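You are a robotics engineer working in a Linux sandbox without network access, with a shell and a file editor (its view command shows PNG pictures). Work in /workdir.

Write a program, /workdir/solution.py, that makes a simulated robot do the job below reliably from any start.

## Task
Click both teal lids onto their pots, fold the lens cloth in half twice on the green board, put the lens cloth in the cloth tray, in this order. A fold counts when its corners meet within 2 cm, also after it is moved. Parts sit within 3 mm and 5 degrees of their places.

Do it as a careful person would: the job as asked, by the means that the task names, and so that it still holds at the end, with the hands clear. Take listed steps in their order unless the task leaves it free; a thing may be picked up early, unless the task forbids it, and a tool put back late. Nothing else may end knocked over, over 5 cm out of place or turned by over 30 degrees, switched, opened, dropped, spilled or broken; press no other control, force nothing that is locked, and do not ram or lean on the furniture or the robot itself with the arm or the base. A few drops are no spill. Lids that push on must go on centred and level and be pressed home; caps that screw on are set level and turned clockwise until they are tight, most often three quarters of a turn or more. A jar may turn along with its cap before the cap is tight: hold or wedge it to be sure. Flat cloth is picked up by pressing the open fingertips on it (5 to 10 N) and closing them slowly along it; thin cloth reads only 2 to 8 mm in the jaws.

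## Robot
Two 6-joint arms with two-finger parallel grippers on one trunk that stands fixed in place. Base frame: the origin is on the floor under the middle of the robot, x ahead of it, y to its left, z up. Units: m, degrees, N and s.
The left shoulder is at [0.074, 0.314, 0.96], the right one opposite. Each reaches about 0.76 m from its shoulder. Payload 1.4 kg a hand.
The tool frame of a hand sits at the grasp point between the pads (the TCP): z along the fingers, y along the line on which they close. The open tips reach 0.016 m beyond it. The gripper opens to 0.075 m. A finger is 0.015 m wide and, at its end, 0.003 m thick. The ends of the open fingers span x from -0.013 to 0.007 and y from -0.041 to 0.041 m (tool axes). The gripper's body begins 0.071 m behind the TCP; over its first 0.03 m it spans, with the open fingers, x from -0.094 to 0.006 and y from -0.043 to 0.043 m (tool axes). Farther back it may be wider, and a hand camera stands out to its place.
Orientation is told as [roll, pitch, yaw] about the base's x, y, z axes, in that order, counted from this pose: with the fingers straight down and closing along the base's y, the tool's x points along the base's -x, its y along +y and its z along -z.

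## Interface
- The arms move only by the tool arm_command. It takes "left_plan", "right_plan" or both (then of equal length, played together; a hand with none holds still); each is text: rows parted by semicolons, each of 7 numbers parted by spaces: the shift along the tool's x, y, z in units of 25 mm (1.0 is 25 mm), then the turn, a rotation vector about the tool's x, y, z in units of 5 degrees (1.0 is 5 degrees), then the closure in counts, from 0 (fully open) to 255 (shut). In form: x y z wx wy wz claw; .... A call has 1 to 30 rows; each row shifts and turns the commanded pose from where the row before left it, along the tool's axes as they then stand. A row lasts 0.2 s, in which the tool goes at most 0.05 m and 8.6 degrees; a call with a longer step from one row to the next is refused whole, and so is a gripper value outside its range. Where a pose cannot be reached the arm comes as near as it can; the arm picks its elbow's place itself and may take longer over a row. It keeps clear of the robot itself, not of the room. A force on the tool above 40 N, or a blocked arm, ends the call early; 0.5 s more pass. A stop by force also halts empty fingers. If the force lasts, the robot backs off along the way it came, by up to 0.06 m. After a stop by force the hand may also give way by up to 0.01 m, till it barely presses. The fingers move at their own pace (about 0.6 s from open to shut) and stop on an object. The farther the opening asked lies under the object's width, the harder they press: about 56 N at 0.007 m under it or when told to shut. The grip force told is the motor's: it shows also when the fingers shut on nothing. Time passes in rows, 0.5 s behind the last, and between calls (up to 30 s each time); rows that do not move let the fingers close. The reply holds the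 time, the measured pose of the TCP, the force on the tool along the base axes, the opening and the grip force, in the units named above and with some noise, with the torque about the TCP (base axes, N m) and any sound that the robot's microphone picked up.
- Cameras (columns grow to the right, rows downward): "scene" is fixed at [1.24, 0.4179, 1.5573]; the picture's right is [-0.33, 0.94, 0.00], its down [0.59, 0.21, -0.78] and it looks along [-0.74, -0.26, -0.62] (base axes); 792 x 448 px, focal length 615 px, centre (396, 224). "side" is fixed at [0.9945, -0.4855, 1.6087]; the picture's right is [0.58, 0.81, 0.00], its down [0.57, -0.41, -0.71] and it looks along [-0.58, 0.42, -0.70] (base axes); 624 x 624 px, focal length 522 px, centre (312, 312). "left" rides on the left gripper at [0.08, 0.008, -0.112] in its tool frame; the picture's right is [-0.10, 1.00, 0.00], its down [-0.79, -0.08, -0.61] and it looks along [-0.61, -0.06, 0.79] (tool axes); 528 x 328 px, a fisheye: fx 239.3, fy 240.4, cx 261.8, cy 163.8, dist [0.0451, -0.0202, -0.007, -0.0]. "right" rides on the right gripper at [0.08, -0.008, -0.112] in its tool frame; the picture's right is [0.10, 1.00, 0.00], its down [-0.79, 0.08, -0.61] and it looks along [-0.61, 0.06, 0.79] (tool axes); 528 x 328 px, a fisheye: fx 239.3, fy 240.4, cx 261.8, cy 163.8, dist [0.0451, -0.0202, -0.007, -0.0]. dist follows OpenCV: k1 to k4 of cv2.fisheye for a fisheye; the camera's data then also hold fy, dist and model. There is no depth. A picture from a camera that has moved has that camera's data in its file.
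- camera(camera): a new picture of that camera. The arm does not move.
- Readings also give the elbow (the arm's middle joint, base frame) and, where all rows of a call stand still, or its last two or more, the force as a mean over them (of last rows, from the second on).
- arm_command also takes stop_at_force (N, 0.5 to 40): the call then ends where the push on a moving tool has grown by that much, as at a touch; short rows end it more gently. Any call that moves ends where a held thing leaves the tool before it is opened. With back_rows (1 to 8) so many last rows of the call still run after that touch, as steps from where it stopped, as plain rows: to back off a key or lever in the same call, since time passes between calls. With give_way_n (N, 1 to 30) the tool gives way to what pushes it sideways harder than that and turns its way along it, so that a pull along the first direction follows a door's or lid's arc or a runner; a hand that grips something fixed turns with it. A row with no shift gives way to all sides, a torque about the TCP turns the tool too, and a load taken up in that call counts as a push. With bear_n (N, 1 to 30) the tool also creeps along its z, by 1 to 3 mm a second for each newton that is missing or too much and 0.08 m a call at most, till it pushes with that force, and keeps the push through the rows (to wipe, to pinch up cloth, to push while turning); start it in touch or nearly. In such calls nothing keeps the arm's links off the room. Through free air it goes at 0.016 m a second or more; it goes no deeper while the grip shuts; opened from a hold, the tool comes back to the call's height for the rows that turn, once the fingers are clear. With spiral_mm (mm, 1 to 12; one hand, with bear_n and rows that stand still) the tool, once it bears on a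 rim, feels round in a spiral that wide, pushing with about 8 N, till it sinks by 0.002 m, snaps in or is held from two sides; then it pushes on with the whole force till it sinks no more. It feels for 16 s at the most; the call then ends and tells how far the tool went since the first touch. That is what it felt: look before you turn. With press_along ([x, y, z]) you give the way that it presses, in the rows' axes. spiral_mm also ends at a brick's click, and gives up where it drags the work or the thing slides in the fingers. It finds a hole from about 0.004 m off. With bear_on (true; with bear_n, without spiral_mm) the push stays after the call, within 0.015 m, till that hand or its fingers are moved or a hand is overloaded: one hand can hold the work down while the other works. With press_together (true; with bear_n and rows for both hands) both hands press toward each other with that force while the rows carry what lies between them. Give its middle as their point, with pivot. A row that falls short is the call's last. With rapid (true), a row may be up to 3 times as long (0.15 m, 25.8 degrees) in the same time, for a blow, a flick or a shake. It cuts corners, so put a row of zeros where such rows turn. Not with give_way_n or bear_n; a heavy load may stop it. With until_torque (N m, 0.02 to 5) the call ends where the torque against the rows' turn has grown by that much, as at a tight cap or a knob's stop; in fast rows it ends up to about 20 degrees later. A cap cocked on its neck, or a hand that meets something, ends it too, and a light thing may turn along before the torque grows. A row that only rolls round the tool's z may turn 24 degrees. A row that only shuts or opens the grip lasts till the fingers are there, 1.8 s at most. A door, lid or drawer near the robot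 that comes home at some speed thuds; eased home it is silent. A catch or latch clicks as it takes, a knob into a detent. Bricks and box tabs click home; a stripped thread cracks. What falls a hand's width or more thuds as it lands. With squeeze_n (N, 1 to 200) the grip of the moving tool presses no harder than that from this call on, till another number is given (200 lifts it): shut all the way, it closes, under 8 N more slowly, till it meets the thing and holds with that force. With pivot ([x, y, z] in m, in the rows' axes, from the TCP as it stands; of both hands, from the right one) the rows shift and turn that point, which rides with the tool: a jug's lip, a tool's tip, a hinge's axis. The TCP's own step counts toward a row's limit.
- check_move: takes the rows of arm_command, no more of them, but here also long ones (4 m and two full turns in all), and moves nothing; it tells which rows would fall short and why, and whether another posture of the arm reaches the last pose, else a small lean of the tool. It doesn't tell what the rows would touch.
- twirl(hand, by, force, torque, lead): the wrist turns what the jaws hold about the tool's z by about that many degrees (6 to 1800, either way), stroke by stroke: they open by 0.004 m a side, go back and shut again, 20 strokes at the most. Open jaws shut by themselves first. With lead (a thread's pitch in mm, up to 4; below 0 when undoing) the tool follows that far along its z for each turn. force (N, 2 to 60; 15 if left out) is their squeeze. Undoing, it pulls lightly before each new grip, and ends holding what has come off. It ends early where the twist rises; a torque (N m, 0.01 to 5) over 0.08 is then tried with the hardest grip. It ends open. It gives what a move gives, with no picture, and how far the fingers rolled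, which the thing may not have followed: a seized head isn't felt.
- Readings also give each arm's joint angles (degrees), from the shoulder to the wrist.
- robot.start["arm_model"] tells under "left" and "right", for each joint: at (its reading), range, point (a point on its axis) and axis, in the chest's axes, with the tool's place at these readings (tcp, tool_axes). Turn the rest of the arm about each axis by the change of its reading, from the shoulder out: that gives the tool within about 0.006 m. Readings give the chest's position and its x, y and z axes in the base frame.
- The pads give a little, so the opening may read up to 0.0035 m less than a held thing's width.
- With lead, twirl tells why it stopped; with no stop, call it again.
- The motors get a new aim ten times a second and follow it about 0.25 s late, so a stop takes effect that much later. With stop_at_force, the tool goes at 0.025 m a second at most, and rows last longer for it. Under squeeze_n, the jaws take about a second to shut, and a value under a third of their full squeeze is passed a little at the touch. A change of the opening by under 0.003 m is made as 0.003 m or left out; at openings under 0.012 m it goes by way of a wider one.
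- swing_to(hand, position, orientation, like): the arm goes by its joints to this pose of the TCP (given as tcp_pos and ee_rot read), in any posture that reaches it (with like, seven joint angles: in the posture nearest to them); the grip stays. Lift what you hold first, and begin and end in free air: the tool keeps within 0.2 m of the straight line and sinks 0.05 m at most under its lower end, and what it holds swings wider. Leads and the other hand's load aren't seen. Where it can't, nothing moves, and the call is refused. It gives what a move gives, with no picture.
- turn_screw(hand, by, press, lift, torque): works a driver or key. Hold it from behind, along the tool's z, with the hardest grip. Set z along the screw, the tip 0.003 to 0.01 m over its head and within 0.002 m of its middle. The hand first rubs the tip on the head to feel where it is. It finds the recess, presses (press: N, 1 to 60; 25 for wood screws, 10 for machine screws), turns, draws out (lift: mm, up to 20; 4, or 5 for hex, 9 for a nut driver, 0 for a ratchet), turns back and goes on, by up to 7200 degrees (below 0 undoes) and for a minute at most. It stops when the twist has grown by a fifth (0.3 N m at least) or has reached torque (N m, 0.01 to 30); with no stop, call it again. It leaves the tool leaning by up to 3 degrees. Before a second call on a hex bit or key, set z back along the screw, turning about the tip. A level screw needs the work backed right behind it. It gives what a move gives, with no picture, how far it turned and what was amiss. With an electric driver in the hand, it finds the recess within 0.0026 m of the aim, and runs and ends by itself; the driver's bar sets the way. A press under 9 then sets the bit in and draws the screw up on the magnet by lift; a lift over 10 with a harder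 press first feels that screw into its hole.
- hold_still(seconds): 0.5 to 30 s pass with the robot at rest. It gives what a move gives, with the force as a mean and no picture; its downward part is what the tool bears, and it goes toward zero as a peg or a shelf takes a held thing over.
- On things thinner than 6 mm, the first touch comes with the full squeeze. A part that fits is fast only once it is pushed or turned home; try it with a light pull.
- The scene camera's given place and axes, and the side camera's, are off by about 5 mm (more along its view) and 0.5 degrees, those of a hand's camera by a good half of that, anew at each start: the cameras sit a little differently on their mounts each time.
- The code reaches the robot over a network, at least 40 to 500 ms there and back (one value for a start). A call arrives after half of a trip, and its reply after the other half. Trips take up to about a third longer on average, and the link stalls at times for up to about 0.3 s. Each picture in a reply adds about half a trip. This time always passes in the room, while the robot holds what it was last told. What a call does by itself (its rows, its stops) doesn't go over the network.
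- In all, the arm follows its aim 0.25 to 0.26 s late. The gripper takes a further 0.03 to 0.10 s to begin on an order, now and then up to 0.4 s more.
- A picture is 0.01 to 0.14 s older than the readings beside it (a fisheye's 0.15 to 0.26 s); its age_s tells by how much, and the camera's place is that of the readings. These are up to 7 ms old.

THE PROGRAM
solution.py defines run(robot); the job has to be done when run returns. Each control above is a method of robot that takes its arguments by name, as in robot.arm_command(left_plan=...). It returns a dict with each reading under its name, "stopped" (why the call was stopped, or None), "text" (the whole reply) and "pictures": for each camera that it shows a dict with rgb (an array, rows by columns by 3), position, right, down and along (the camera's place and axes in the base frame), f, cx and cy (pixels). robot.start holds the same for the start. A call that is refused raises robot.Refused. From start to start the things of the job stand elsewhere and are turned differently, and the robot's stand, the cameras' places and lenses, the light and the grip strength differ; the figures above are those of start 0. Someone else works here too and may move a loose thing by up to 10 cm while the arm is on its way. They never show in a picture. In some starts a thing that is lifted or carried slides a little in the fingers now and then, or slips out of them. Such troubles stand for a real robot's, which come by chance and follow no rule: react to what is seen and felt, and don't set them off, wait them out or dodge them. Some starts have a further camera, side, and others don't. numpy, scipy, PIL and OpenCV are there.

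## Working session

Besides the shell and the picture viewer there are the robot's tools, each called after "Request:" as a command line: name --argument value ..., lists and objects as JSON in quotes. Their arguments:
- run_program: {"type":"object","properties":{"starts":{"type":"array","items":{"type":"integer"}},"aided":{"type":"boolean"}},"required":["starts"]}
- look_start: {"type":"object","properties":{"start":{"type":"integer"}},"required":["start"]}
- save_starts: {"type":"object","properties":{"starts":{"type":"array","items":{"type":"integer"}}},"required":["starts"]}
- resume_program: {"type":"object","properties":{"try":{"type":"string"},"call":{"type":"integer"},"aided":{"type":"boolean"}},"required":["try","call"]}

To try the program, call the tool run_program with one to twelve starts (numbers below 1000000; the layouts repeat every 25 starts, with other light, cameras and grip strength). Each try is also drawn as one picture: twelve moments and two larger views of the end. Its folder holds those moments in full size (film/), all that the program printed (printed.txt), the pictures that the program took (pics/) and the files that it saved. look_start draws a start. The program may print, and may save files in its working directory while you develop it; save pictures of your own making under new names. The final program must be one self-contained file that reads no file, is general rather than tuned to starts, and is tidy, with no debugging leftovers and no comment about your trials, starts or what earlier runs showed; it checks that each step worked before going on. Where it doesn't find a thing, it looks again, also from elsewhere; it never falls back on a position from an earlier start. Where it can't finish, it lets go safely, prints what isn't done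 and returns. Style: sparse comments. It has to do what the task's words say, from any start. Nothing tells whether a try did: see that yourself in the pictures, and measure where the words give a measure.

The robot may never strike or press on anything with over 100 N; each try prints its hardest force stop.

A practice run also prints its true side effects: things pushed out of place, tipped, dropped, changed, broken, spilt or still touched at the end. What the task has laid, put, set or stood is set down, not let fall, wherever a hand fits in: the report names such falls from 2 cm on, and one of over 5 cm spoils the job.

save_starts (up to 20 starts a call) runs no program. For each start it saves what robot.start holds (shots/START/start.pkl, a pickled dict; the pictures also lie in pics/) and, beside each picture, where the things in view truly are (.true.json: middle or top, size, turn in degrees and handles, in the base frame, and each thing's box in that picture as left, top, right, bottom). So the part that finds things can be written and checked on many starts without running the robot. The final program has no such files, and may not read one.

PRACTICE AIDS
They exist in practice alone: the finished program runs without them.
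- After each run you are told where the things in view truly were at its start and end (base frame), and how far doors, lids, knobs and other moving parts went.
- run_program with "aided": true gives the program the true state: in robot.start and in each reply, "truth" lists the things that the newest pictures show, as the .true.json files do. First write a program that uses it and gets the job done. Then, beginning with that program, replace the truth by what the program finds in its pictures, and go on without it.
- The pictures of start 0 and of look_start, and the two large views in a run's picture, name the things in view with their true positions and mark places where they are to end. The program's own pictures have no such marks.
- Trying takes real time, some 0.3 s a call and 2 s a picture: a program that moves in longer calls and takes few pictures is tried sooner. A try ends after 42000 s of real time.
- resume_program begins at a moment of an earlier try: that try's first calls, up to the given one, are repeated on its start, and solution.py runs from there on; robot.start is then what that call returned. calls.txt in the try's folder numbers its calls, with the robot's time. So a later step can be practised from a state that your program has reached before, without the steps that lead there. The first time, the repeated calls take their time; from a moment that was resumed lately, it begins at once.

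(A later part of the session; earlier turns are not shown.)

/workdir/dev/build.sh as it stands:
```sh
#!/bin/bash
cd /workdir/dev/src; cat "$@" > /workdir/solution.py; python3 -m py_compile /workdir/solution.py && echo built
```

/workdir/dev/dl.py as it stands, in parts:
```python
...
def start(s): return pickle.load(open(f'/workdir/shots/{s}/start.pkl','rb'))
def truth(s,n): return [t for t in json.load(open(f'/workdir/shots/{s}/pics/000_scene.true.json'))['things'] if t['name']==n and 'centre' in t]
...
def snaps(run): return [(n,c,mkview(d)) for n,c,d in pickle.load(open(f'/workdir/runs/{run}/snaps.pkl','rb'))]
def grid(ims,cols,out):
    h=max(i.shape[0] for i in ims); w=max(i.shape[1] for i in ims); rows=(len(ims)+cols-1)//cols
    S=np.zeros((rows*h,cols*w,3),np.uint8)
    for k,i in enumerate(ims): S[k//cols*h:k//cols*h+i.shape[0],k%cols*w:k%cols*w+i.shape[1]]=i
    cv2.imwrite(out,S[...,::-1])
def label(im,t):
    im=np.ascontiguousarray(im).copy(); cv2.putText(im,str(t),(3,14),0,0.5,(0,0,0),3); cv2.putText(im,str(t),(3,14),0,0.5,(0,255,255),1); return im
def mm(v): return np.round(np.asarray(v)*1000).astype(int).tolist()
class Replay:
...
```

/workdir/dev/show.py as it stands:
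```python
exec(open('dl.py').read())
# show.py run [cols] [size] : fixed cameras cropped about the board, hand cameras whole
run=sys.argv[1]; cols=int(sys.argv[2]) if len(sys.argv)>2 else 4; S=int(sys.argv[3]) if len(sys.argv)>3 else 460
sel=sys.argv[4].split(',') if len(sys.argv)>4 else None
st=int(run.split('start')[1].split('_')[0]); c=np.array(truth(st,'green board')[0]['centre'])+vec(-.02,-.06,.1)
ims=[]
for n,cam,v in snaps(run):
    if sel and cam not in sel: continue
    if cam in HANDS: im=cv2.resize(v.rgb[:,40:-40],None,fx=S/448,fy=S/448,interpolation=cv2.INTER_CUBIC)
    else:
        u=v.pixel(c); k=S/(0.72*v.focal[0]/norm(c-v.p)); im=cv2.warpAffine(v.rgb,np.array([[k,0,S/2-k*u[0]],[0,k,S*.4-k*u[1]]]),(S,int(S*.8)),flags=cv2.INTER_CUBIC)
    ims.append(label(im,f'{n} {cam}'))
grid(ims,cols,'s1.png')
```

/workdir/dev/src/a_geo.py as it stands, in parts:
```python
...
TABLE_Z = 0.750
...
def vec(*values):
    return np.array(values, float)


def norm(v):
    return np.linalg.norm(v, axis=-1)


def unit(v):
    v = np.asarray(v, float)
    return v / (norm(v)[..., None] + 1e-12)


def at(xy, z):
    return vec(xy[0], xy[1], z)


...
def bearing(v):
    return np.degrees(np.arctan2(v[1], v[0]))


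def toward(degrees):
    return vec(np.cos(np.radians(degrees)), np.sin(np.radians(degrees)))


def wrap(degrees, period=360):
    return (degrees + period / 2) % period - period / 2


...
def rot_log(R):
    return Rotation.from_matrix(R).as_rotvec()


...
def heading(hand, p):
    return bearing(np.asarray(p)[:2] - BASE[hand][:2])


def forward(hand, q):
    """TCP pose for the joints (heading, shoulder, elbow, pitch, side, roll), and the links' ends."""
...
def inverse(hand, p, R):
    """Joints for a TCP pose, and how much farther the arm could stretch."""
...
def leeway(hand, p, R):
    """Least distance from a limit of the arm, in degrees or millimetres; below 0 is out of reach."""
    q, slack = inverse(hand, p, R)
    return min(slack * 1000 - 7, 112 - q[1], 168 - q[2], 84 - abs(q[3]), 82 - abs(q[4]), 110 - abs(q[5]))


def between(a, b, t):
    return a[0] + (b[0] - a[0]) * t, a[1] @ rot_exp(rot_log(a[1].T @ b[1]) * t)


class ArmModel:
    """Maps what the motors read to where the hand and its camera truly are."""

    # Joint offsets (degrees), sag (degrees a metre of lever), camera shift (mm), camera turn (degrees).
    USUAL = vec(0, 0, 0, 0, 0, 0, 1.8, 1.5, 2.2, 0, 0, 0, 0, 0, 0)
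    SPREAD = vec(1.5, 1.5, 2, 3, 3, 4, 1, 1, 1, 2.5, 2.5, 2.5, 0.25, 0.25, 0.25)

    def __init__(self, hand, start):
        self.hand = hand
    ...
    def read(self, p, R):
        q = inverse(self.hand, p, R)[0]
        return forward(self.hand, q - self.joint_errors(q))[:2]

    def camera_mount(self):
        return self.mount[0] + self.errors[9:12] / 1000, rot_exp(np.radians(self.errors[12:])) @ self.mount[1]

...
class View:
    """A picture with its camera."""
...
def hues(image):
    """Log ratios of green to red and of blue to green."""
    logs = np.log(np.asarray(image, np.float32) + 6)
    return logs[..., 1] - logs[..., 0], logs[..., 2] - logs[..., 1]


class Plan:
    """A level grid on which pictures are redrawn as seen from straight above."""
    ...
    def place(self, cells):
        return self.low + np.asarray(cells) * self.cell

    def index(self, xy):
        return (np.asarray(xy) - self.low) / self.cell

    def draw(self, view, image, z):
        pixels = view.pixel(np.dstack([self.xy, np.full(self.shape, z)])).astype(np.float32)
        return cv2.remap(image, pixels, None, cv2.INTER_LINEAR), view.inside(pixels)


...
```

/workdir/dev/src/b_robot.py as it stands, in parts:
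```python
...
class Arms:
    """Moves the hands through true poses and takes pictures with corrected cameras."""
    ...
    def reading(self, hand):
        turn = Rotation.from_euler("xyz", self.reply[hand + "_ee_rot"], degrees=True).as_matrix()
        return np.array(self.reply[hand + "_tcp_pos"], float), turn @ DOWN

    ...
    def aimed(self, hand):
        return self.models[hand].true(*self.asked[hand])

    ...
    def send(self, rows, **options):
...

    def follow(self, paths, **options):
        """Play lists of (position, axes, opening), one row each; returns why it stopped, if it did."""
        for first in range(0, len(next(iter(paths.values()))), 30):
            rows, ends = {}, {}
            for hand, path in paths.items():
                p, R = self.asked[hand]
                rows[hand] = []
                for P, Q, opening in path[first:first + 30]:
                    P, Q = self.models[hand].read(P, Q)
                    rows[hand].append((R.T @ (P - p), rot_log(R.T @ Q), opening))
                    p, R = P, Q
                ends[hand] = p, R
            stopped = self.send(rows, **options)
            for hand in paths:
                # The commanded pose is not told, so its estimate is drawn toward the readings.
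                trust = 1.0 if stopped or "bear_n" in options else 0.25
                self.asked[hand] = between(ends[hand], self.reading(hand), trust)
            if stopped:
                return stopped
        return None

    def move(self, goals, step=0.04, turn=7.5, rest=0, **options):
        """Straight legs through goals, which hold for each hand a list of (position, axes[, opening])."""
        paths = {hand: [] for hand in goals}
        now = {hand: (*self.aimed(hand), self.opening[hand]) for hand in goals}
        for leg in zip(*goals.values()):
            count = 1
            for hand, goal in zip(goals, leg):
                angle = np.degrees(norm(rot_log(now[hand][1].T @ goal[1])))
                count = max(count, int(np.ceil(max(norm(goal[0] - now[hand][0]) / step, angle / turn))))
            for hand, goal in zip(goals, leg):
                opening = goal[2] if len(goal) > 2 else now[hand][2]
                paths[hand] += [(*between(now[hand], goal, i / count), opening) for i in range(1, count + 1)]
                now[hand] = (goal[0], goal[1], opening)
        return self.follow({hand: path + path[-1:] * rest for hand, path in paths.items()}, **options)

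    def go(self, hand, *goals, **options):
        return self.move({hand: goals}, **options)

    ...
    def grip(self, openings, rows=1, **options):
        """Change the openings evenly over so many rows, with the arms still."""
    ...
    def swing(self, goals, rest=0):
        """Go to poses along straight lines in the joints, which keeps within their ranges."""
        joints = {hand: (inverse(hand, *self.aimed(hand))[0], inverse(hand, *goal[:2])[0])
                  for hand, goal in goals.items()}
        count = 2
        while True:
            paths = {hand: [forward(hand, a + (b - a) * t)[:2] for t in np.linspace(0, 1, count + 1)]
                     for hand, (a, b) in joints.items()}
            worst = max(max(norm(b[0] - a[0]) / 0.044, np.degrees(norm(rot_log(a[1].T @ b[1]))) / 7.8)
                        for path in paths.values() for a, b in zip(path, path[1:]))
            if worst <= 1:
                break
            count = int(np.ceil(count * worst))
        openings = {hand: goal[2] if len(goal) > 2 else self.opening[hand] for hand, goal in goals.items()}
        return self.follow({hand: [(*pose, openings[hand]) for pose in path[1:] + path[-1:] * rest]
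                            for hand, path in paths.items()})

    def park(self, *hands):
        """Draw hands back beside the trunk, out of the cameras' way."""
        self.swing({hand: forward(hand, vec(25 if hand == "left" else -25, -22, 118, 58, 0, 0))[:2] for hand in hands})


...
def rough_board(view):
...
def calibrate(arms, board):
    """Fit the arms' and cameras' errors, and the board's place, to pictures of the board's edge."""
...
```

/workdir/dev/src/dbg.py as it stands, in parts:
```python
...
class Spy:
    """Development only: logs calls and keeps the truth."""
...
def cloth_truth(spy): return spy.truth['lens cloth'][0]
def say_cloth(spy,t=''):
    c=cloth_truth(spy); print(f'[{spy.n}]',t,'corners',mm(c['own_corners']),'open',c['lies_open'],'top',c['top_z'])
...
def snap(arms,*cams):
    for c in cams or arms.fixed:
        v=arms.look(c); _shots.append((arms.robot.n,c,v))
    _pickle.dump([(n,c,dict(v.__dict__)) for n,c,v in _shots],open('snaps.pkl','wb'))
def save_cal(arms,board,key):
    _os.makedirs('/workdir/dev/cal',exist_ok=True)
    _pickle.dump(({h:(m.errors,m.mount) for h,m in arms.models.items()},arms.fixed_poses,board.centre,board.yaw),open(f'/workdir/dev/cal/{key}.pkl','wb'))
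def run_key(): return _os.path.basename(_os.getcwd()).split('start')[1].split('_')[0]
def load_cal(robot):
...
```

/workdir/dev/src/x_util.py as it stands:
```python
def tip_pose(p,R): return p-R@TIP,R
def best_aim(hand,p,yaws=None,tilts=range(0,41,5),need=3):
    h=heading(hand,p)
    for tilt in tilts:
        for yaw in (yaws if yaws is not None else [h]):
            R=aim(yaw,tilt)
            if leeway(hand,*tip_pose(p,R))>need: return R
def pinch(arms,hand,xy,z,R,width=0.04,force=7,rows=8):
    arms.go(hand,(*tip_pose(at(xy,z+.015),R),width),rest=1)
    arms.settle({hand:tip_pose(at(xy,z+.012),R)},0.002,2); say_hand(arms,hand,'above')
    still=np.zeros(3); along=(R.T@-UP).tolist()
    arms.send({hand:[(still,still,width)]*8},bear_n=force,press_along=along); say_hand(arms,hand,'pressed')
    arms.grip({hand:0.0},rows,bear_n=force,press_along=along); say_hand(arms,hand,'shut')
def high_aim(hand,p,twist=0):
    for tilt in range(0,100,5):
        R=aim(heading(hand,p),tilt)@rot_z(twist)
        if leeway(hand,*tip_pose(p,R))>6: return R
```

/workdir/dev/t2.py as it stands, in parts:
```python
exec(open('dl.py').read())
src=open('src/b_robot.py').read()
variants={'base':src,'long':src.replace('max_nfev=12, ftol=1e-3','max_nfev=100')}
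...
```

Request:
resume_program --try "005_start0" --call 29 --aided true

```text
start 0: the program ran to its end; ended at 65 s after 19 calls; force stops 0; side effects: optics cloth is still touched; picture: runs/006_start0/film.png
truly, at the start (base frame, m): lens pad holder middle [0.554, 0.279, 0.774], turned -89.0 degrees; teal lid middle [0.434, 0.369, 0.756], turned -79.0 degrees; teal lid middle [0.454, 0.281, 0.756], turned -73.0 degrees; lens cloth middle [0.469, -0.308, 0.77], its own corners [[0.567, -0.278, 0.751], [0.519, -0.367, 0.751], [0.489, -0.356, 0.781], [0.36, -0.224, 0.751]], 30% lying open; green board top [0.494, -0.007, 0.762], turned -92.0 degrees; cloth tray top [0.45, 0.581, 0.754], turned -89.0 degrees; green board middle [0.494, -0.007, 0.756], turned -92.0 degrees; cloth tray middle [0.45, 0.581, 0.76], turned -89.0 degrees
truly, at the end (base frame, m): lens pad holder middle [0.554, 0.279, 0.774], turned -89.0 degrees; teal lid middle [0.434, 0.369, 0.756], turned -79.0 degrees; teal lid middle [0.454, 0.281, 0.756], turned -73.0 degrees; lens cloth middle [0.484, -0.034, 0.997], its own corners [[0.404, 0.0, 0.954], [0.547, -0.062, 0.799], [0.419, -0.054, 0.916], [0.481, -0.023, 1.19]], 14% lying open; green board top [0.494, -0.007, 0.762], turned -92.0 degrees; cloth tray top [0.45, 0.581, 0.754], turned -89.0 degrees; cloth tray middle [0.45, 0.581, 0.76], turned -89.0 degrees; bottle cap middle [0.798, -0.212, 0.971], turned -125.0 degrees
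[5] above right tip [371, -237, 762] F [-0.4, -0.5, 0.9] w 0.04 0.1 
[6] pressed right tip [372, -237, 755] F [-1.33, -0.37, 5.02] w 0.04 0.1 
[7] shut right tip [376, -237, 755] F [-1.26, -0.57, 8.23] w 0.002 55.8 
[9] lift right tip [367, -236, 806] F [-0.39, 0.16, -1.03] w 0.0018 56.6 
[19]  corners [[402, -3, 955], [549, -56, 799], [419, -58, 916], [481, -23, 1190]] open 0.14 top 1.203
[19]  right tip [471, -33, 1202] F [-2.4, -1.3, -3.7] w 0.0018 56.4
```

```bash
cd /workdir/dev; python3 show.py 006_start0
```

```text
(no output)
```

View /workdir/dev/s1.png

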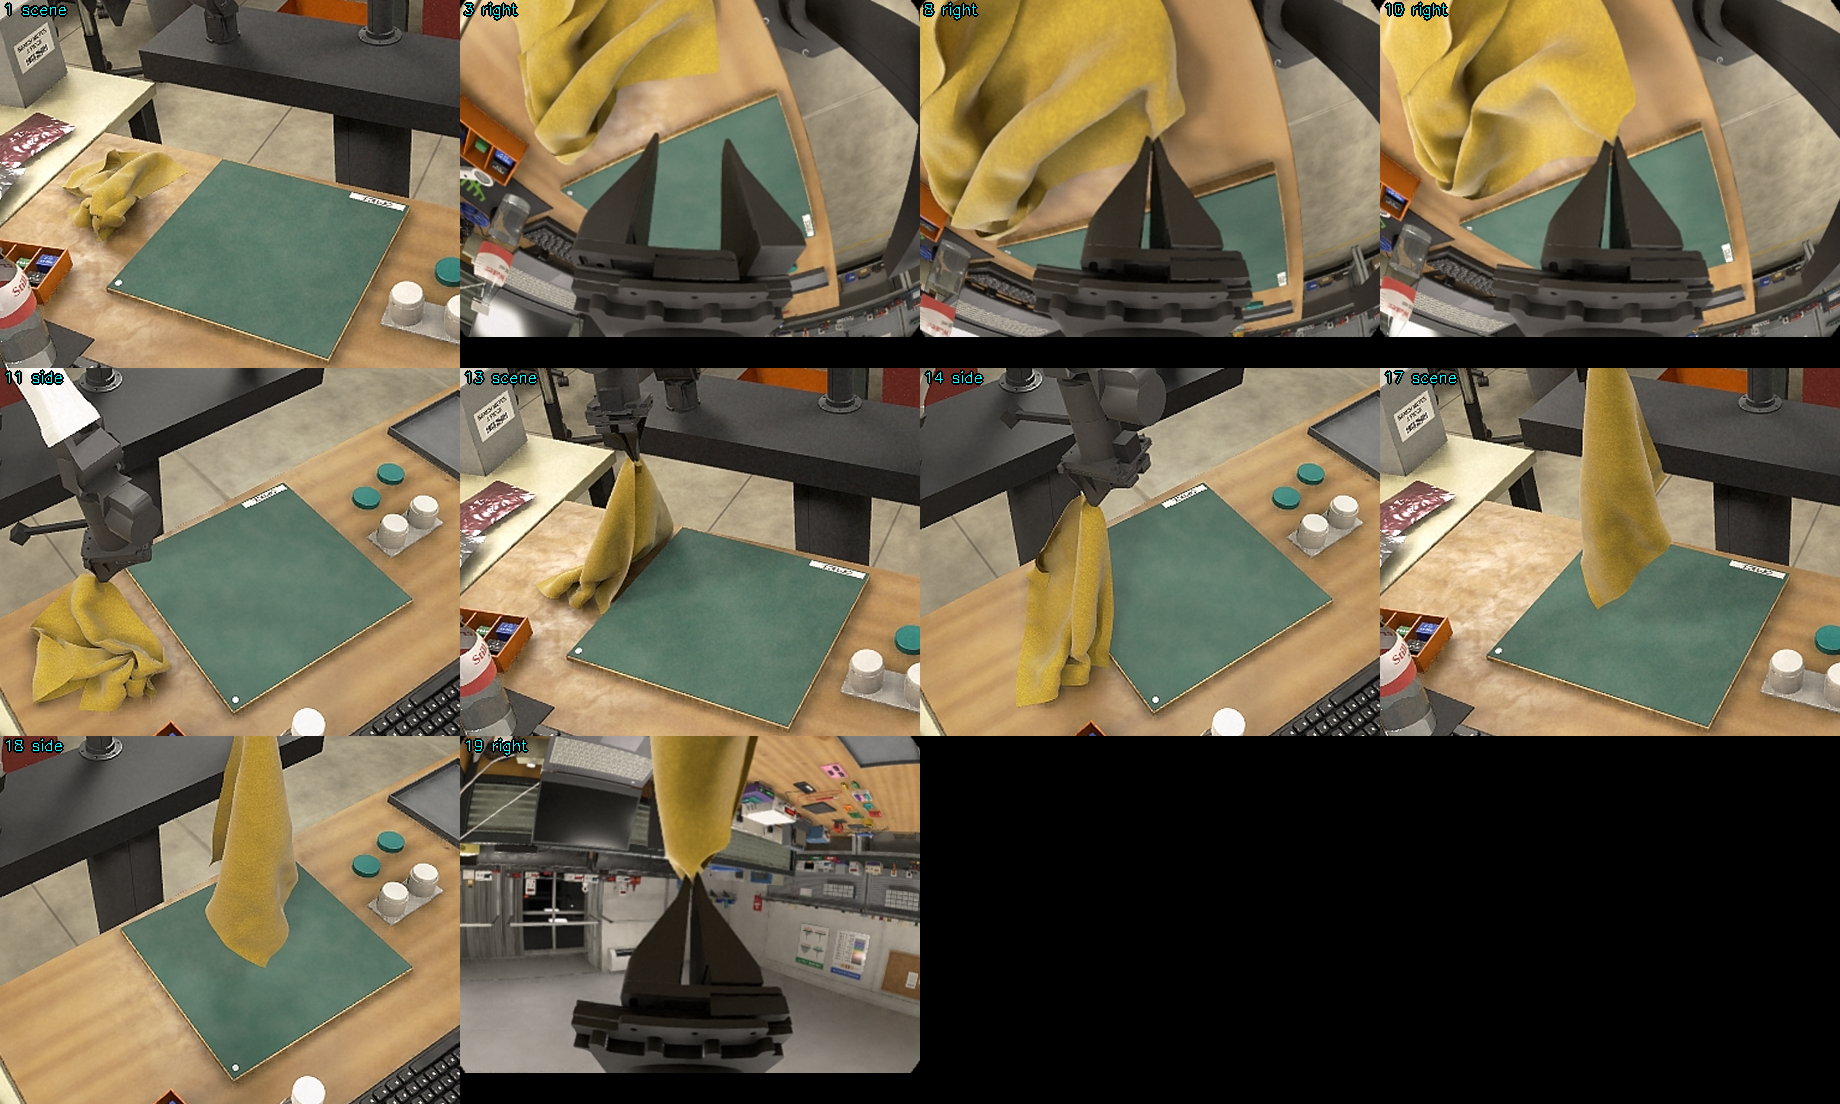

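```bash
cd /workdir/dev; tail -3 ../runs/006_start0/calls.txt; python3 - <<'E'
import re
s=open('src/b_robot.py').read()
s=s.replace('''                trust = 1.0 if stopped or "bear_n" in options else 0.25
''','''                off = norm(ends[hand][0] - self.reading(hand)[0])
                trust = 1.0 if stopped or "bear_n" in options else max(0.25, 1 - 0.003 / (off + 1e-6))
''')
open('src/b_robot.py','w').write(s)
E
cat >> src/x_util.py <<'E'
def carry(arms,h,pts,step=.03,twist=0,**k):
    goals=[]
    for p in pts:
        p=np.array(p,float); R=high_aim(h,p,twist); goals.append(tip_pose(p,R))
    return arms.go(h,*goals,step=step,**k)
E
cat > src/e_b.py <<'E'
def run(robot):
    spy=Spy(robot); arms,board=load_cal(spy); h='right'
    for a,b,tw in (((.47,.14),(.45,-.24),0),((.47,-.16),(.47,.17),0),((.60,-.05),(.33,-.15),0),((.47,.14),(.45,-.24),90),((.47,.14),(.45,-.24),-90)):
        a,b=vec(*a),vec(*b)
        carry(arms,h,[at(a,1.2)],twist=tw); spy.hold_still(seconds=1.5)
        carry(arms,h,[at(a+(b-a)*t,z) for t,z in((0,1.17),(.25,1.06),(.5,.96),(.75,.87),(1,.80))],twist=tw,rest=2); snap(arms); say_cloth(spy)
        carry(arms,h,[at(a+(b-a)*t,z) for t,z in((.75,.9),(.5,1.05),(.3,1.2))],twist=tw)
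E
./build.sh a_geo.py b_robot.py dbg.py x_util.py e_b.py
```

```text
46 64.5 s camera
47 64.7 s camera
48 64.9 s camera
built
```

Request:
resume_program --try "006_start0" --call 45 --aided true

```text
start 0: the program crashed; ended at 125 s after 28 calls; force stops 0; side effects: optics cloth is still touched; picture: runs/007_start0/film.png
truly, at the start (base frame, m): lens pad holder middle [0.554, 0.279, 0.774], turned -89.0 degrees; teal lid middle [0.434, 0.369, 0.756], turned -79.0 degrees; teal lid middle [0.454, 0.281, 0.756], turned -73.0 degrees; lens cloth middle [0.469, -0.308, 0.77], its own corners [[0.567, -0.278, 0.751], [0.519, -0.367, 0.751], [0.489, -0.356, 0.781], [0.36, -0.224, 0.751]], 30% lying open; green board top [0.494, -0.007, 0.762], turned -92.0 degrees; cloth tray top [0.45, 0.581, 0.754], turned -89.0 degrees; green board middle [0.494, -0.007, 0.756], turned -92.0 degrees; cloth tray middle [0.45, 0.581, 0.76], turned -89.0 degrees
truly, at the end (base frame, m): lens pad holder middle [0.554, 0.279, 0.774], turned -89.0 degrees; teal lid middle [0.434, 0.369, 0.756], turned -79.0 degrees; teal lid middle [0.454, 0.281, 0.756], turned -73.0 degrees; lens cloth middle [0.464, 0.062, 1.006], its own corners [[0.517, 0.053, 0.92], [0.435, 0.098, 0.803], [0.478, 0.009, 0.962], [0.485, 0.053, 1.193]], 16% lying open; green board top [0.494, -0.007, 0.762], turned -92.0 degrees; cloth tray top [0.45, 0.581, 0.754], turned -89.0 degrees; cloth tray middle [0.45, 0.581, 0.76], turned -89.0 degrees; green board middle [0.494, -0.007, 0.756], turned -92.0 degrees
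[5]  corners [[410, -6, 795], [602, 104, 766], [404, 16, 763], [462, -224, 794]] open 0.44 top 0.816
[11]  corners [[523, 12, 763], [500, -221, 751], [438, -19, 764], [479, 169, 790]] open 0.45 top 0.813
[17]  corners [[495, -27, 776], [677, -84, 752], [543, -87, 791], [334, -146, 788]] open 0.36 top 0.814
[23]  corners [[502, 19, 767], [422, 119, 763], [487, -14, 763], [472, -223, 792]] open 0.39 top 0.826
Traceback (most recent call last):
  File "solution.py", line 606, in run
    carry(arms,h,[at(a+(b-a)*t,z) for t,z in((0,1.17),(.25,1.06),(.5,.96),(.75,.87),(1,.80))],twist=tw,rest=2); snap(arms); say_cloth(spy)
    ~~~~~^^^^^^^^^^^^^^^^^^^^^^^^^^^^^^^^^^^^^^^^^^^^^^^^^^^^^^^^^^^^^^^^^^^^^^^^^^^^^^^^^^^^^^^^^^^^^^^^^^^^^
  File "solution.py", line 600, in carry
    return arms.go(h,*goals,step=step,**k)
           ~~~~~~~^^^^^^^^^^^^^^^^^^^^^^^^
  File "solution.py", line 401, in go
    return self.move({hand: goals}, **options)
           ~~~~~~~~~^^^^^^^^^^^^^^^^^^^^^^^^^^
  File "solution.py", line 398, in move
    return self.follow({hand: path + path[-1:] * rest for hand, path in paths.items()}, **options)
           ~~~~~~~~~~~^^^^^^^^^^^^^^^^^^^^^^^^^^^^^^^^^^^^^^^^^^^^^^^^^^^^^^^^^^^^^^^^^^^^^^^^^^^^
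  File "solution.py", line 375, in follow
    stopped = self.send(rows, **options)
  File "solution.py", line 358, in send
    self.reply = self.robot.arm_command(**plans, **options)
                 ~~~~~~~~~~~~~~~~~~~~~~^^^^^^^^^^^^^^^^^^^^
  File "solution.py", line 549, in f
    r=getattr(s.r,name)(**k); s.n+=1; s.keep(r); s.t=r.get('time',s.t)
Refused: row 1 steps farther than a row can; nothing moved
```

```bash
cd /workdir/dev; python3 show.py 007_start0
```

```text
(no output)
```

View /workdir/dev/s1.png

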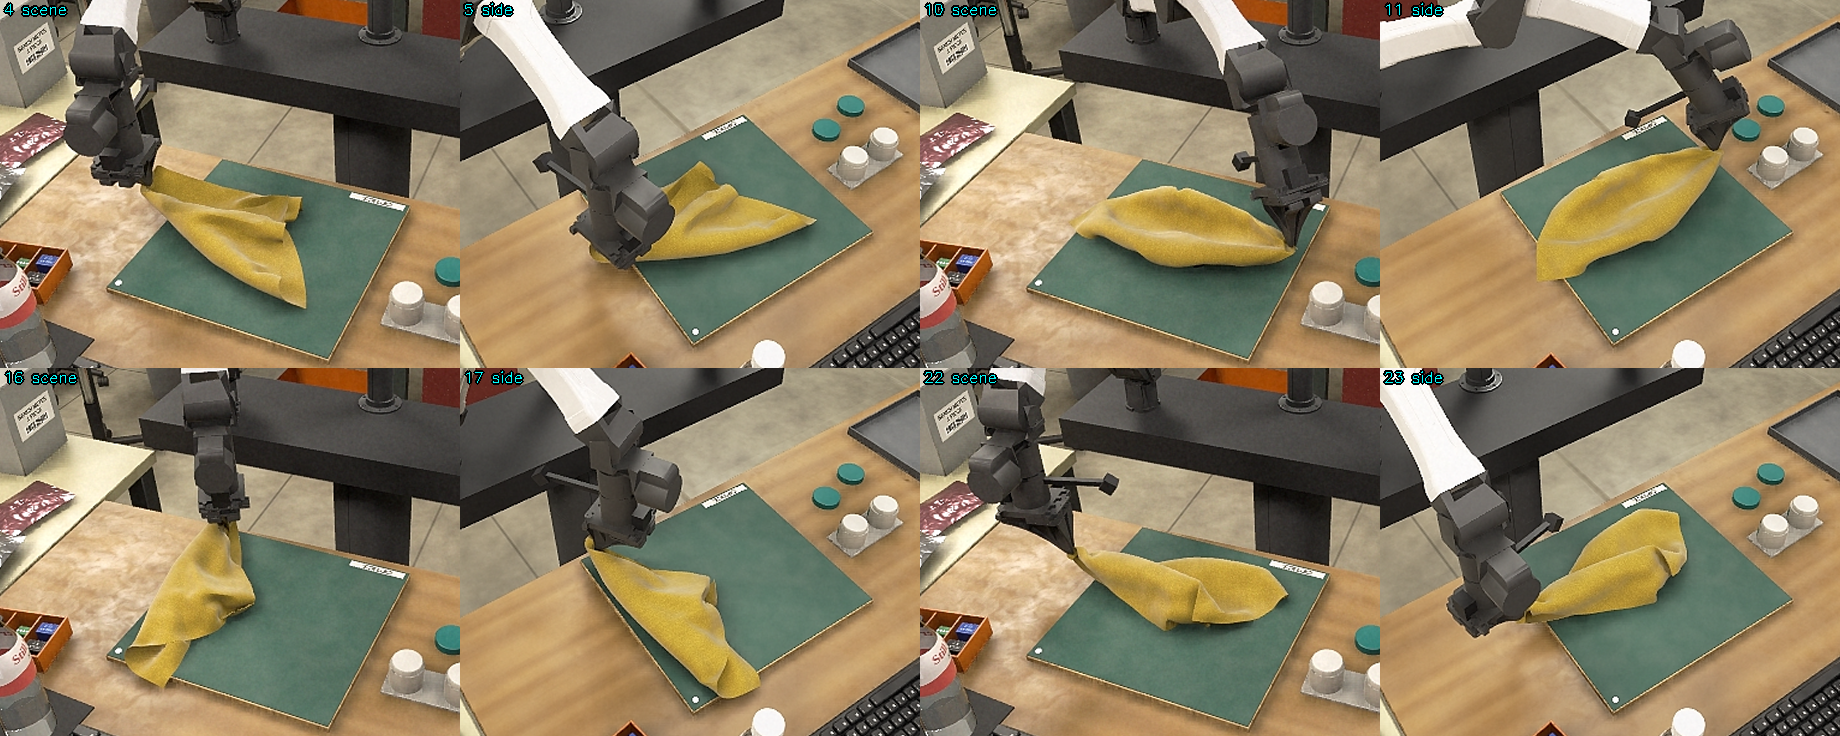

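```bash
cd /workdir/dev; python3 - <<'E'
s=open('src/b_robot.py').read()
old=s[s.index('    def follow(self'):s.index('    def move(self')]
new='''    def follow(self, paths, **options):
        """Play lists of (position, axes, opening), one row each; returns why it stopped, if it did."""
        now, steps = {hand: self.asked[hand] for hand in paths}, []
        for row in zip(*paths.values()):
            ends = {hand: self.models[hand].read(*goal[:2]) for hand, goal in zip(paths, row)}
            count = max(rows_needed(now[hand], ends[hand], 0.049, 8.4) for hand in paths)
            steps += [{hand: (*between(now[hand], ends[hand], i / count), goal[2]) for hand, goal in zip(paths, row)}
                      for i in range(1, count + 1)]
            now = ends
        now = dict(self.asked)
        for first in range(0, len(steps), 30):
            rows = {hand: [] for hand in paths}
            for step in steps[first:first + 30]:
                for hand, (P, Q, opening) in step.items():
                    p, R = now[hand]
                    rows[hand].append((R.T @ (P - p), rot_log(R.T @ Q), opening))
                    now[hand] = P, Q
            stopped = self.send(rows, **options)
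            if stopped:
                break
        for hand in paths:
            # The commanded pose is not told, so its estimate is drawn toward the readings.
            off = norm(now[hand][0] - self.reading(hand)[0]) + 1e-6
            trust = 1.0 if stopped or "bear_n" in options else max(0.25, 1 - 0.003 / off)
            self.asked[hand] = between(now[hand], self.reading(hand), trust)
        return stopped

'''
s=s.replace(old,new)
s=s.replace('''            count = 1
            for hand, goal in zip(goals, leg):
                angle = np.degrees(norm(rot_log(now[hand][1].T @ goal[1])))
                count = max(count, int(np.ceil(max(norm(goal[0] - now[hand][0]) / step, angle / turn))))
''','''            count = max(rows_needed(now[hand], goal, step, turn) for hand, goal in zip(goals, leg))
''')
old=s[s.index('        count = 2\n        while True'):s.index('        openings = {hand: goal[2] if')]
s=s.replace(old,'''
        def sweep(count):
            return {hand: [forward(hand, a + (b - a) * t)[:2] for t in np.linspace(0, 1, count + 1)]
                    for hand, (a, b) in joints.items()}

        paths = sweep(max(rows_needed(a, b, 0.045 / 8, 7.8 / 8)
                          for path in sweep(8).values() for a, b in zip(path, path[1:])))
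''')
open('src/b_robot.py','w').write(s)
s=open('src/a_geo.py').read()
s=s.replace('''class ArmModel:''','''def rows_needed(a, b, step, turn):
    angle = np.degrees(norm(rot_log(a[1].T @ b[1])))
    return max(1, int(np.ceil(max(norm(b[0] - a[0]) / step, angle / turn))))


class ArmModel:''')
open('src/a_geo.py','w').write(s)
E
cat >> src/x_util.py <<'E'
def overhead(arms,hand,target,height,prefer=None):
    """A reachable pose whose camera sees target from as straight above as it can."""
    shift,turn=arms.models[hand].camera_mount()
    now=inverse(hand,*arms.aimed(hand))[0]
    back=-toward(heading(hand,target)); best=None
    own=unit(vec(0,-0.28,1))
    for off in np.arange(0,0.3,0.03):
        eye=np.asarray(target)+at(back*off,height); d=unit(target-eye)
        for yaw in range(-180,180,15):
            x=unit(np.cross(at(toward(yaw),0),d)); y=np.cross(d,x)
            C=np.c_[x,y,d]@np.c_[vec(1,0,0),np.cross(own,vec(1,0,0)),own].T
            R=C@turn.T; p=eye-R@shift
            if leeway(hand,p,R)>2:
                cost=off*1000+0.15*np.abs(inverse(hand,p,R)[0]-now).max()
                if best is None or cost<best[0]: best=cost,p,R,off
    return best[1:3]
E
cat > t3.py <<'E'
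exec(open('dl.py').read()); exec(open('src/x_util.py').read())
r=Replay('005_start0',0); arms=Arms(r)
for t in ((.45,-.1),(.5,0),(.54,.05),(.47,-.4),(.56,-.48),(.4,-.3),(.57,-.2)):
  for H in (.2,.3,.36,.42):
    p,R=overhead(arms,'right',at(t,.76),H); sh,tn=arms.models['right'].camera_mount()
    print(t,H,'eye',mm(p+R@sh),'tcp',mm(p),np.round(inverse('right',p,R)[0]))
E
python3 t3.py
```

```text
(0.45, -0.1) 0.2 eye [450, -100, 960] tcp [466, -127, 827] [10. 53. 69. 66. 21. 74.]
(0.45, -0.1) 0.3 eye [450, -100, 1060] tcp [458, -131, 927] [ 9. 37. 74. 71. 22. 89.]
(0.45, -0.1) 0.36 eye [450, -100, 1120] tcp [450, -132, 987] [ 10.  26.  78.  72.  22. 106.]
(0.45, -0.1) 0.42 eye [423, -114, 1180] tcp [432, -141, 1046] [  8.  19.  75.  79.  23. 105.]
(0.5, 0) 0.2 eye [500, 0, 960] tcp [508, -31, 827] [ 20.  61.  55.  63.  22. 101.]
(0.5, 0) 0.3 eye [500, 0, 1060] tcp [473, 16, 927] [ 49.  55.  42.  78. -22. -96.]
(0.5, 0) 0.36 eye [475, -17, 1120] tcp [457, 5, 986] [ 50.  45.  49.  78. -23. -95.]
(0.5, 0) 0.42 eye [426, -51, 1180] tcp [457, -65, 1048] [17. 30. 60. 78. 26. 97.]
(0.54, 0.05) 0.2 eye [516, 32, 960] tcp [540, 13, 827] [ 22.  67.  45.  57.  24. 104.]
(0.54, 0.05) 0.3 eye [492, 15, 1060] tcp [521, 0, 927] [ 22.  52.  51.  64.  25. 103.]
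(0.54, 0.05) 0.36 eye [467, -3, 1120] tcp [502, -14, 988] [ 21.  43.  54.  67.  26. 102.]
(0.54, 0.05) 0.42 eye [443, -21, 1180] tcp [481, -29, 1049] [ 20.  37.  51.  75.  26. 101.]
(0.47, -0.4) 0.2 eye [470, -400, 960] tcp [470, -432, 827] [-30.  57.  63.  72.  19.  64.]
(0.47, -0.4) 0.3 eye [470, -400, 1060] tcp [462, -431, 927] [-32.  41.  68.  78.  21.  78.]
(0.47, -0.4) 0.36 eye [470, -400, 1120] tcp [454, -427, 987] [-32.  30.  72.  79.  22.  93.]
(0.47, -0.4) 0.42 eye [441, -393, 1180] tcp [442, -364, 1046] [  6.  16.  78.  78. -23. -94.]
(0.56, -0.48) 0.2 eye [560, -480, 960] tcp [538, -502, 827] [-34.  55.  65.  55.  22. 107.]
(0.56, -0.48) 0.3 eye [560, -480, 1060] tcp [538, -502, 927] [-34.  52.  48.  75.  22. 107.]
(0.56, -0.48) 0.36 eye [532, -470, 1120] tcp [520, -496, 986] [-35.  42.  54.  76.  23. 106.]
(0.56, -0.48) 0.42 eye [504, -460, 1180] tcp [499, -489, 1046] [-36.  35.  52.  81.  24. 105.]
(0.4, -0.3) 0.2 eye [400, -300, 960] tcp [427, -316, 827] [-9. 58. 61. 82.  8. 25.]
(0.4, -0.3) 0.3 eye [400, -300, 1060] tcp [408, -331, 927] [-20.  32.  82.  79.  18.  59.]
(0.4, -0.3) 0.36 eye [400, -300, 1120] tcp [384, -327, 987] [-23.   4. 106.  68.  22. 103.]
(0.4, -0.3) 0.42 eye [400, -300, 1180] tcp [384, -327, 1047] [-23.   4.  92.  81.  22. 103.]
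(0.57, -0.2) 0.2 eye [570, -200, 960] tcp [570, -232, 827] [-4. 65. 47. 70. 22. 91.]
(0.57, -0.2) 0.3 eye [570, -200, 1060] tcp [548, -178, 927] [  25.   43.   64.   65.  -21. -105.]
(0.57, -0.2) 0.36 eye [570, -200, 1120] tcp [548, -178, 987] [  25.   45.   48.   80.  -21. -105.]
(0.57, -0.2) 0.42 eye [511, -212, 1180] tcp [522, -239, 1046] [ -6.  31.  59.  79.  24. 106.]
```

```bash
cd /workdir/dev; cat > src/e_c.py <<'E'
def run(robot):
    spy=Spy(robot); arms=Arms(spy); h='right'
    board=rough_board(View(robot.start['pictures']['scene']))
    arms.park('left'); board,ok=calibrate(arms,board); save_cal(arms,board,run_key())
    c=cloth_truth(spy); snap(arms)
    arms.swing({h:overhead(arms,h,at(c['centre'],.76),.32)},rest=2); snap(arms,h)
    k=np.array(c['own_corners'][3])[:2]; inward=unit(np.array(c['centre'][:2])-k)
    xy=k+inward*.02
    y=heading(h,xy); R=best_aim(h,at(xy,.75),[y+wrap(bearing(inward)+90-y,180)],[10,15,20])
    arms.swing({h:(*tip_pose(at(xy,.87),R),0.04)})
    pinch(arms,h,xy,TABLE_Z,R)
    arms.go(h,tip_pose(at(xy,.84),R),step=.02)
    a=board.place((0.02,.15)); b=board.place((-.07,-.22))
    carry(arms,h,[at(xy+(a-xy)*.15,1.02),at(xy+(a-xy)*.4,1.2),at(a,1.2)]); spy.hold_still(seconds=1.5)
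    carry(arms,h,[at(a+(b-a)*t,z) for t,z in((0,1.17),(.25,1.06),(.5,.96),(.75,.87),(1,.78))],rest=1)
    arms.grip({h:.04}); p,R=arms.aimed(h); arms.go(h,(p+vec(0,0,.1),R)); arms.park(h); snap(arms)
    arms.swing({h:overhead(arms,h,at(board.place((-.02,-.03)),.76),.34)},rest=2); snap(arms,h); say_cloth(spy)
E
./build.sh a_geo.py b_robot.py dbg.py x_util.py e_c.py
```

```text
built
```

Request:
run_program --starts '[0,2,17,23]' --aided true

```text
start 0: the program ran to its end; ended at 86 s after 49 calls; force stops 0; side effects: none; picture: runs/008_start0/film.png
truly, at the start (base frame, m): lens pad holder middle [0.554, 0.279, 0.774], turned -89.0 degrees; teal lid middle [0.434, 0.369, 0.756], turned -79.0 degrees; teal lid middle [0.454, 0.281, 0.756], turned -73.0 degrees; lens cloth middle [0.469, -0.308, 0.77], its own corners [[0.567, -0.278, 0.751], [0.519, -0.367, 0.751], [0.489, -0.356, 0.781], [0.36, -0.224, 0.751]], 30% lying open; green board top [0.494, -0.007, 0.762], turned -92.0 degrees; cloth tray top [0.45, 0.581, 0.754], turned -89.0 degrees; green board middle [0.494, -0.007, 0.756], turned -92.0 degrees; cloth tray middle [0.45, 0.581, 0.76], turned -89.0 degrees
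truly, at the end (base frame, m): lens pad holder middle [0.554, 0.279, 0.774], turned -89.0 degrees; teal lid middle [0.434, 0.369, 0.756], turned -79.0 degrees; teal lid middle [0.454, 0.281, 0.756], turned -73.0 degrees; lens cloth middle [0.484, -0.055, 0.776], its own corners [[0.42, 0.035, 0.763], [0.531, 0.088, 0.763], [0.439, 0.022, 0.763], [0.392, -0.222, 0.778]], 36% lying open; green board top [0.494, -0.007, 0.762], turned -92.0 degrees; cloth tray top [0.45, 0.581, 0.754], turned -89.0 degrees; green board middle [0.494, -0.007, 0.756], turned -92.0 degrees; cloth tray middle [0.45, 0.581, 0.76], turned -89.0 degrees; relay middle [0.649, -0.296, 0.765], turned -82.0 degrees; bottle cap middle [0.798, -0.212, 0.971], turned -125.0 degrees; relay middle [0.685, -0.291, 0.765], turned -82.0 degrees; water bottle middle [0.798, -0.212, 0.864], turned -125.0 degrees; terminal block middle [0.657, -0.338, 0.76], turned -82.0 degrees; open parts tray middle [0.675, -0.335, 0.767], turned -82.0 degrees; terminal block middle [0.689, -0.333, 0.76], turned -82.0 degrees; cordless keyboard middle [0.845, 0.025, 0.764], turned -92.0 degrees
[36] above right tip [375, -237, 762] F [0.1, 0.3, 0.0] w 0.04 0.0 
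[37] pressed right tip [376, -236, 755] F [-1.25, -0.11, 5.15] w 0.04 0.0 
[38] shut right tip [381, -237, 755] F [-0.83, -0.28, 7.81] w 0.0014 55.9 
[49]  corners [[420, 35, 763], [531, 88, 763], [439, 22, 763], [392, -222, 778]] open 0.36 top 0.807

start 2: the program ran to its end; ended at 91 s after 50 calls; force stops 0; side effects: none; picture: runs/008_start2/film.png
truly, at the start (base frame, m): lens pad holder middle [0.572, 0.31, 0.774], turned 7.0 degrees; teal lid middle [0.448, 0.355, 0.756], turned -97.0 degrees; teal lid middle [0.429, 0.282, 0.756], turned -96.0 degrees; lens cloth middle [0.476, -0.309, 0.769], its own corners [[0.568, -0.243, 0.757], [0.55, -0.348, 0.751], [0.53, -0.355, 0.769], [0.346, -0.274, 0.753]], 29% lying open; green board top [0.541, 0.052, 0.762], turned -89.0 degrees; cloth tray top [0.47, 0.565, 0.754], turned -73.0 degrees; cloth tray middle [0.47, 0.565, 0.76], turned -73.0 degrees; green board middle [0.541, 0.052, 0.756], turned -89.0 degrees
truly, at the end (base frame, m): lens pad holder middle [0.572, 0.31, 0.774], turned 7.0 degrees; teal lid middle [0.448, 0.355, 0.756], turned -97.0 degrees; teal lid middle [0.429, 0.282, 0.756], turned -96.0 degrees; lens cloth middle [0.514, 0.013, 0.772], its own corners [[0.532, 0.087, 0.764], [0.577, 0.192, 0.773], [0.467, 0.079, 0.772], [0.455, -0.15, 0.784]], 44% lying open; green board top [0.541, 0.052, 0.762], turned -89.0 degrees; cloth tray top [0.47, 0.565, 0.754], turned -73.0 degrees; green board middle [0.541, 0.052, 0.756], turned -89.0 degrees; cloth tray middle [0.47, 0.565, 0.76], turned -73.0 degrees; bottle cap middle [0.798, -0.212, 0.971], turned -125.0 degrees; water bottle middle [0.798, -0.212, 0.864], turned -125.0 degrees; cordless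 keyboard middle [0.845, 0.025, 0.764], turned -92.0 degrees; relay middle [0.649, -0.296, 0.765], turned -82.0 degrees; relay middle [0.685, -0.291, 0.765], turned -82.0 degrees
[37] above right tip [363, -279, 760] F [-0.8, 0.4, 0.6] w 0.0399 0.0 
[38] pressed right tip [364, -280, 756] F [-1.73, 0.01, 5.41] w 0.0399 0.2 
[39] shut right tip [371, -279, 756] F [-1.1, 0.01, 7.85] w 0.0018 56.2 
[50]  corners [[532, 87, 764], [577, 192, 773], [467, 79, 772], [455, -150, 784]] open 0.44 top 0.795

start 17: the program ran to its end; ended at 96 s after 49 calls; force stops 0; side effects: none; picture: runs/008_start17/film.png
truly, at the start (base frame, m): lens pad holder middle [0.617, 0.142, 0.774], turned 6.0 degrees; teal lid middle [0.499, 0.18, 0.756], turned -89.0 degrees; teal lid middle [0.469, 0.089, 0.756], turned -84.0 degrees; lens cloth middle [0.556, -0.477, 0.769], its own corners [[0.655, -0.427, 0.755], [0.643, -0.528, 0.751], [0.567, -0.592, 0.78], [0.479, -0.406, 0.751]], 30% lying open; green board top [0.567, -0.198, 0.762], turned -96.0 degrees; cloth tray top [0.539, 0.358, 0.754], turned -86.0 degrees; cloth tray middle [0.539, 0.358, 0.76], turned -86.0 degrees; green board middle [0.567, -0.198, 0.756], turned -96.0 degrees
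truly, at the end (base frame, m): lens pad holder middle [0.617, 0.142, 0.774], turned 6.0 degrees; teal lid middle [0.499, 0.18, 0.756], turned -89.0 degrees; teal lid middle [0.469, 0.089, 0.756], turned -84.0 degrees; lens cloth middle [0.538, -0.216, 0.771], its own corners [[0.552, -0.146, 0.764], [0.63, -0.134, 0.763], [0.534, -0.158, 0.764], [0.45, -0.398, 0.762]], 50% lying open; green board top [0.567, -0.198, 0.762], turned -96.0 degrees; cloth tray top [0.539, 0.358, 0.754], turned -86.0 degrees; green board middle [0.567, -0.198, 0.756], turned -96.0 degrees; cloth tray middle [0.539, 0.358, 0.76], turned -86.0 degrees; bottle cap middle [0.848, -0.412, 0.971], turned -125.0 degrees; relay middle [0.699, -0.496, 0.765], turned -82.0 degrees; water bottle middle [0.848, -0.412, 0.864], turned -125.0 degrees; relay middle [0.735, -0.491, 0.765], turned -82.0 degrees; cordless keyboard middle [0.895, -0.175, 0.764], turned -92.0 degrees; terminal block middle [0.707, -0.538, 0.76], turned -82.0 degrees; open parts tray middle [0.725, -0.535, 0.767], turned -82.0 degrees; terminal block middle [0.739, -0.533, 0.76], turned -82.0 degrees
[36] above right tip [494, -419, 764] F [0.2, 0.5, 0.9] w 0.04 0.0 
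[37] pressed right tip [495, -420, 757] F [-1.14, 0.37, 3.78] w 0.04 0.1 
[38] shut right tip [506, -425, 757] F [-0.88, 0.3, 7.17] w 0.0015 52.3 
[49]  corners [[552, -146, 764], [630, -134, 763], [534, -158, 764], [450, -398, 762]] open 0.5 top 0.794

start 23: the program ran to its end; ended at 90 s after 49 calls; force stops 0; side effects: none; picture: runs/008_start23/film.png
truly, at the start (base frame, m): lens pad holder middle [0.493, 0.167, 0.774], turned -91.0 degrees; teal lid middle [0.407, 0.211, 0.756], turned -84.0 degrees; teal lid middle [0.38, 0.118, 0.756], turned -95.0 degrees; lens cloth middle [0.415, -0.444, 0.767], its own corners [[0.524, -0.422, 0.752], [0.455, -0.5, 0.752], [0.433, -0.473, 0.78], [0.354, -0.338, 0.751]], 28% lying open; green board top [0.446, -0.136, 0.762], turned -90.0 degrees; cloth tray top [0.4, 0.384, 0.754], turned -89.0 degrees; cloth tray middle [0.4, 0.384, 0.76], turned -89.0 degrees; green board middle [0.446, -0.136, 0.756], turned -90.0 degrees; memory chip middle [0.604, 0.544, 0.757], turned -90.0 degrees; microchip middle [0.604, 0.596, 0.757], turned -90.0 degrees; chip tray middle [0.62, 0.57, 0.753], turned -90.0 degrees; memory chip middle [0.636, 0.57, 0.757], turned -90.0 degrees
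truly, at the end (base frame, m): lens pad holder middle [0.493, 0.167, 0.774], turned -91.0 degrees; teal lid middle [0.407, 0.211, 0.756], turned -84.0 degrees; teal lid middle [0.38, 0.118, 0.756], turned -95.0 degrees; lens cloth middle [0.415, -0.442, 0.767], its own corners [[0.524, -0.423, 0.751], [0.455, -0.5, 0.752], [0.432, -0.472, 0.78], [0.352, -0.329, 0.751]], 30% lying open; green board top [0.446, -0.136, 0.762], turned -90.0 degrees; cloth tray top [0.4, 0.384, 0.754], turned -89.0 degrees; green board middle [0.446, -0.136, 0.756], turned -90.0 degrees; cloth tray middle [0.4, 0.384, 0.76], turned -89.0 degrees; bottle cap middle [0.748, -0.362, 0.971], turned -125.0 degrees; relay middle [0.599, -0.446, 0.765], turned -82.0 degrees; water bottle middle [0.748, -0.362, 0.864], turned -125.0 degrees; relay middle [0.635, -0.441, 0.765], turned -82.0 degrees; cordless keyboard middle [0.795, -0.125, 0.764], turned -92.0 degrees; memory chip middle [0.604, 0.544, 0.757], turned -90.0 degrees; terminal block middle [0.607, -0.488, 0.76], turned -82.0 degrees
[36] above right tip [362, -355, 762] F [-0.3, -0.6, 0.3] w 0.04 0.1 
[37] pressed right tip [363, -355, 756] F [-1.53, 0.3, 5.76] w 0.0399 0.1 
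[38] shut right tip [370, -360, 756] F [-1.51, -0.1, 7.77] w 0.0 38.8 
[49]  corners [[524, -423, 751], [455, -500, 752], [432, -472, 780], [352, -329, 751]] open 0.3 top 0.808
```

```bash
cd /workdir/dev; cat > t4.py <<'E'
exec(open('dl.py').read())
ims=[]
for st in(0,2,17,23):
    S=[s for s in snaps(f'008_start{st}') if s[1]=='right']
    for (n,c,v),cen in zip(S,(truth(st,'lens cloth')[0]['centre'],np.array(truth(st,'green board')[0]['centre'])+[0,-.03,0])):
        P=Plan(np.array(cen[:2])-.23,np.array(cen[:2])+.23,.001); im,seen=P.draw(v,v.rgb,.762); ims.append(label(im,f'{st} {n}'))
        b=hues(cv2.GaussianBlur(im,(0,0),1))[1]; ims.append(cv2.applyColorMap(np.clip(-b*200,0,255).astype(np.uint8),cv2.COLORMAP_TURBO)[...,::-1])
grid(ims,4,'s1.png')
E
python3 t4.py
```

```text
(no output)
```

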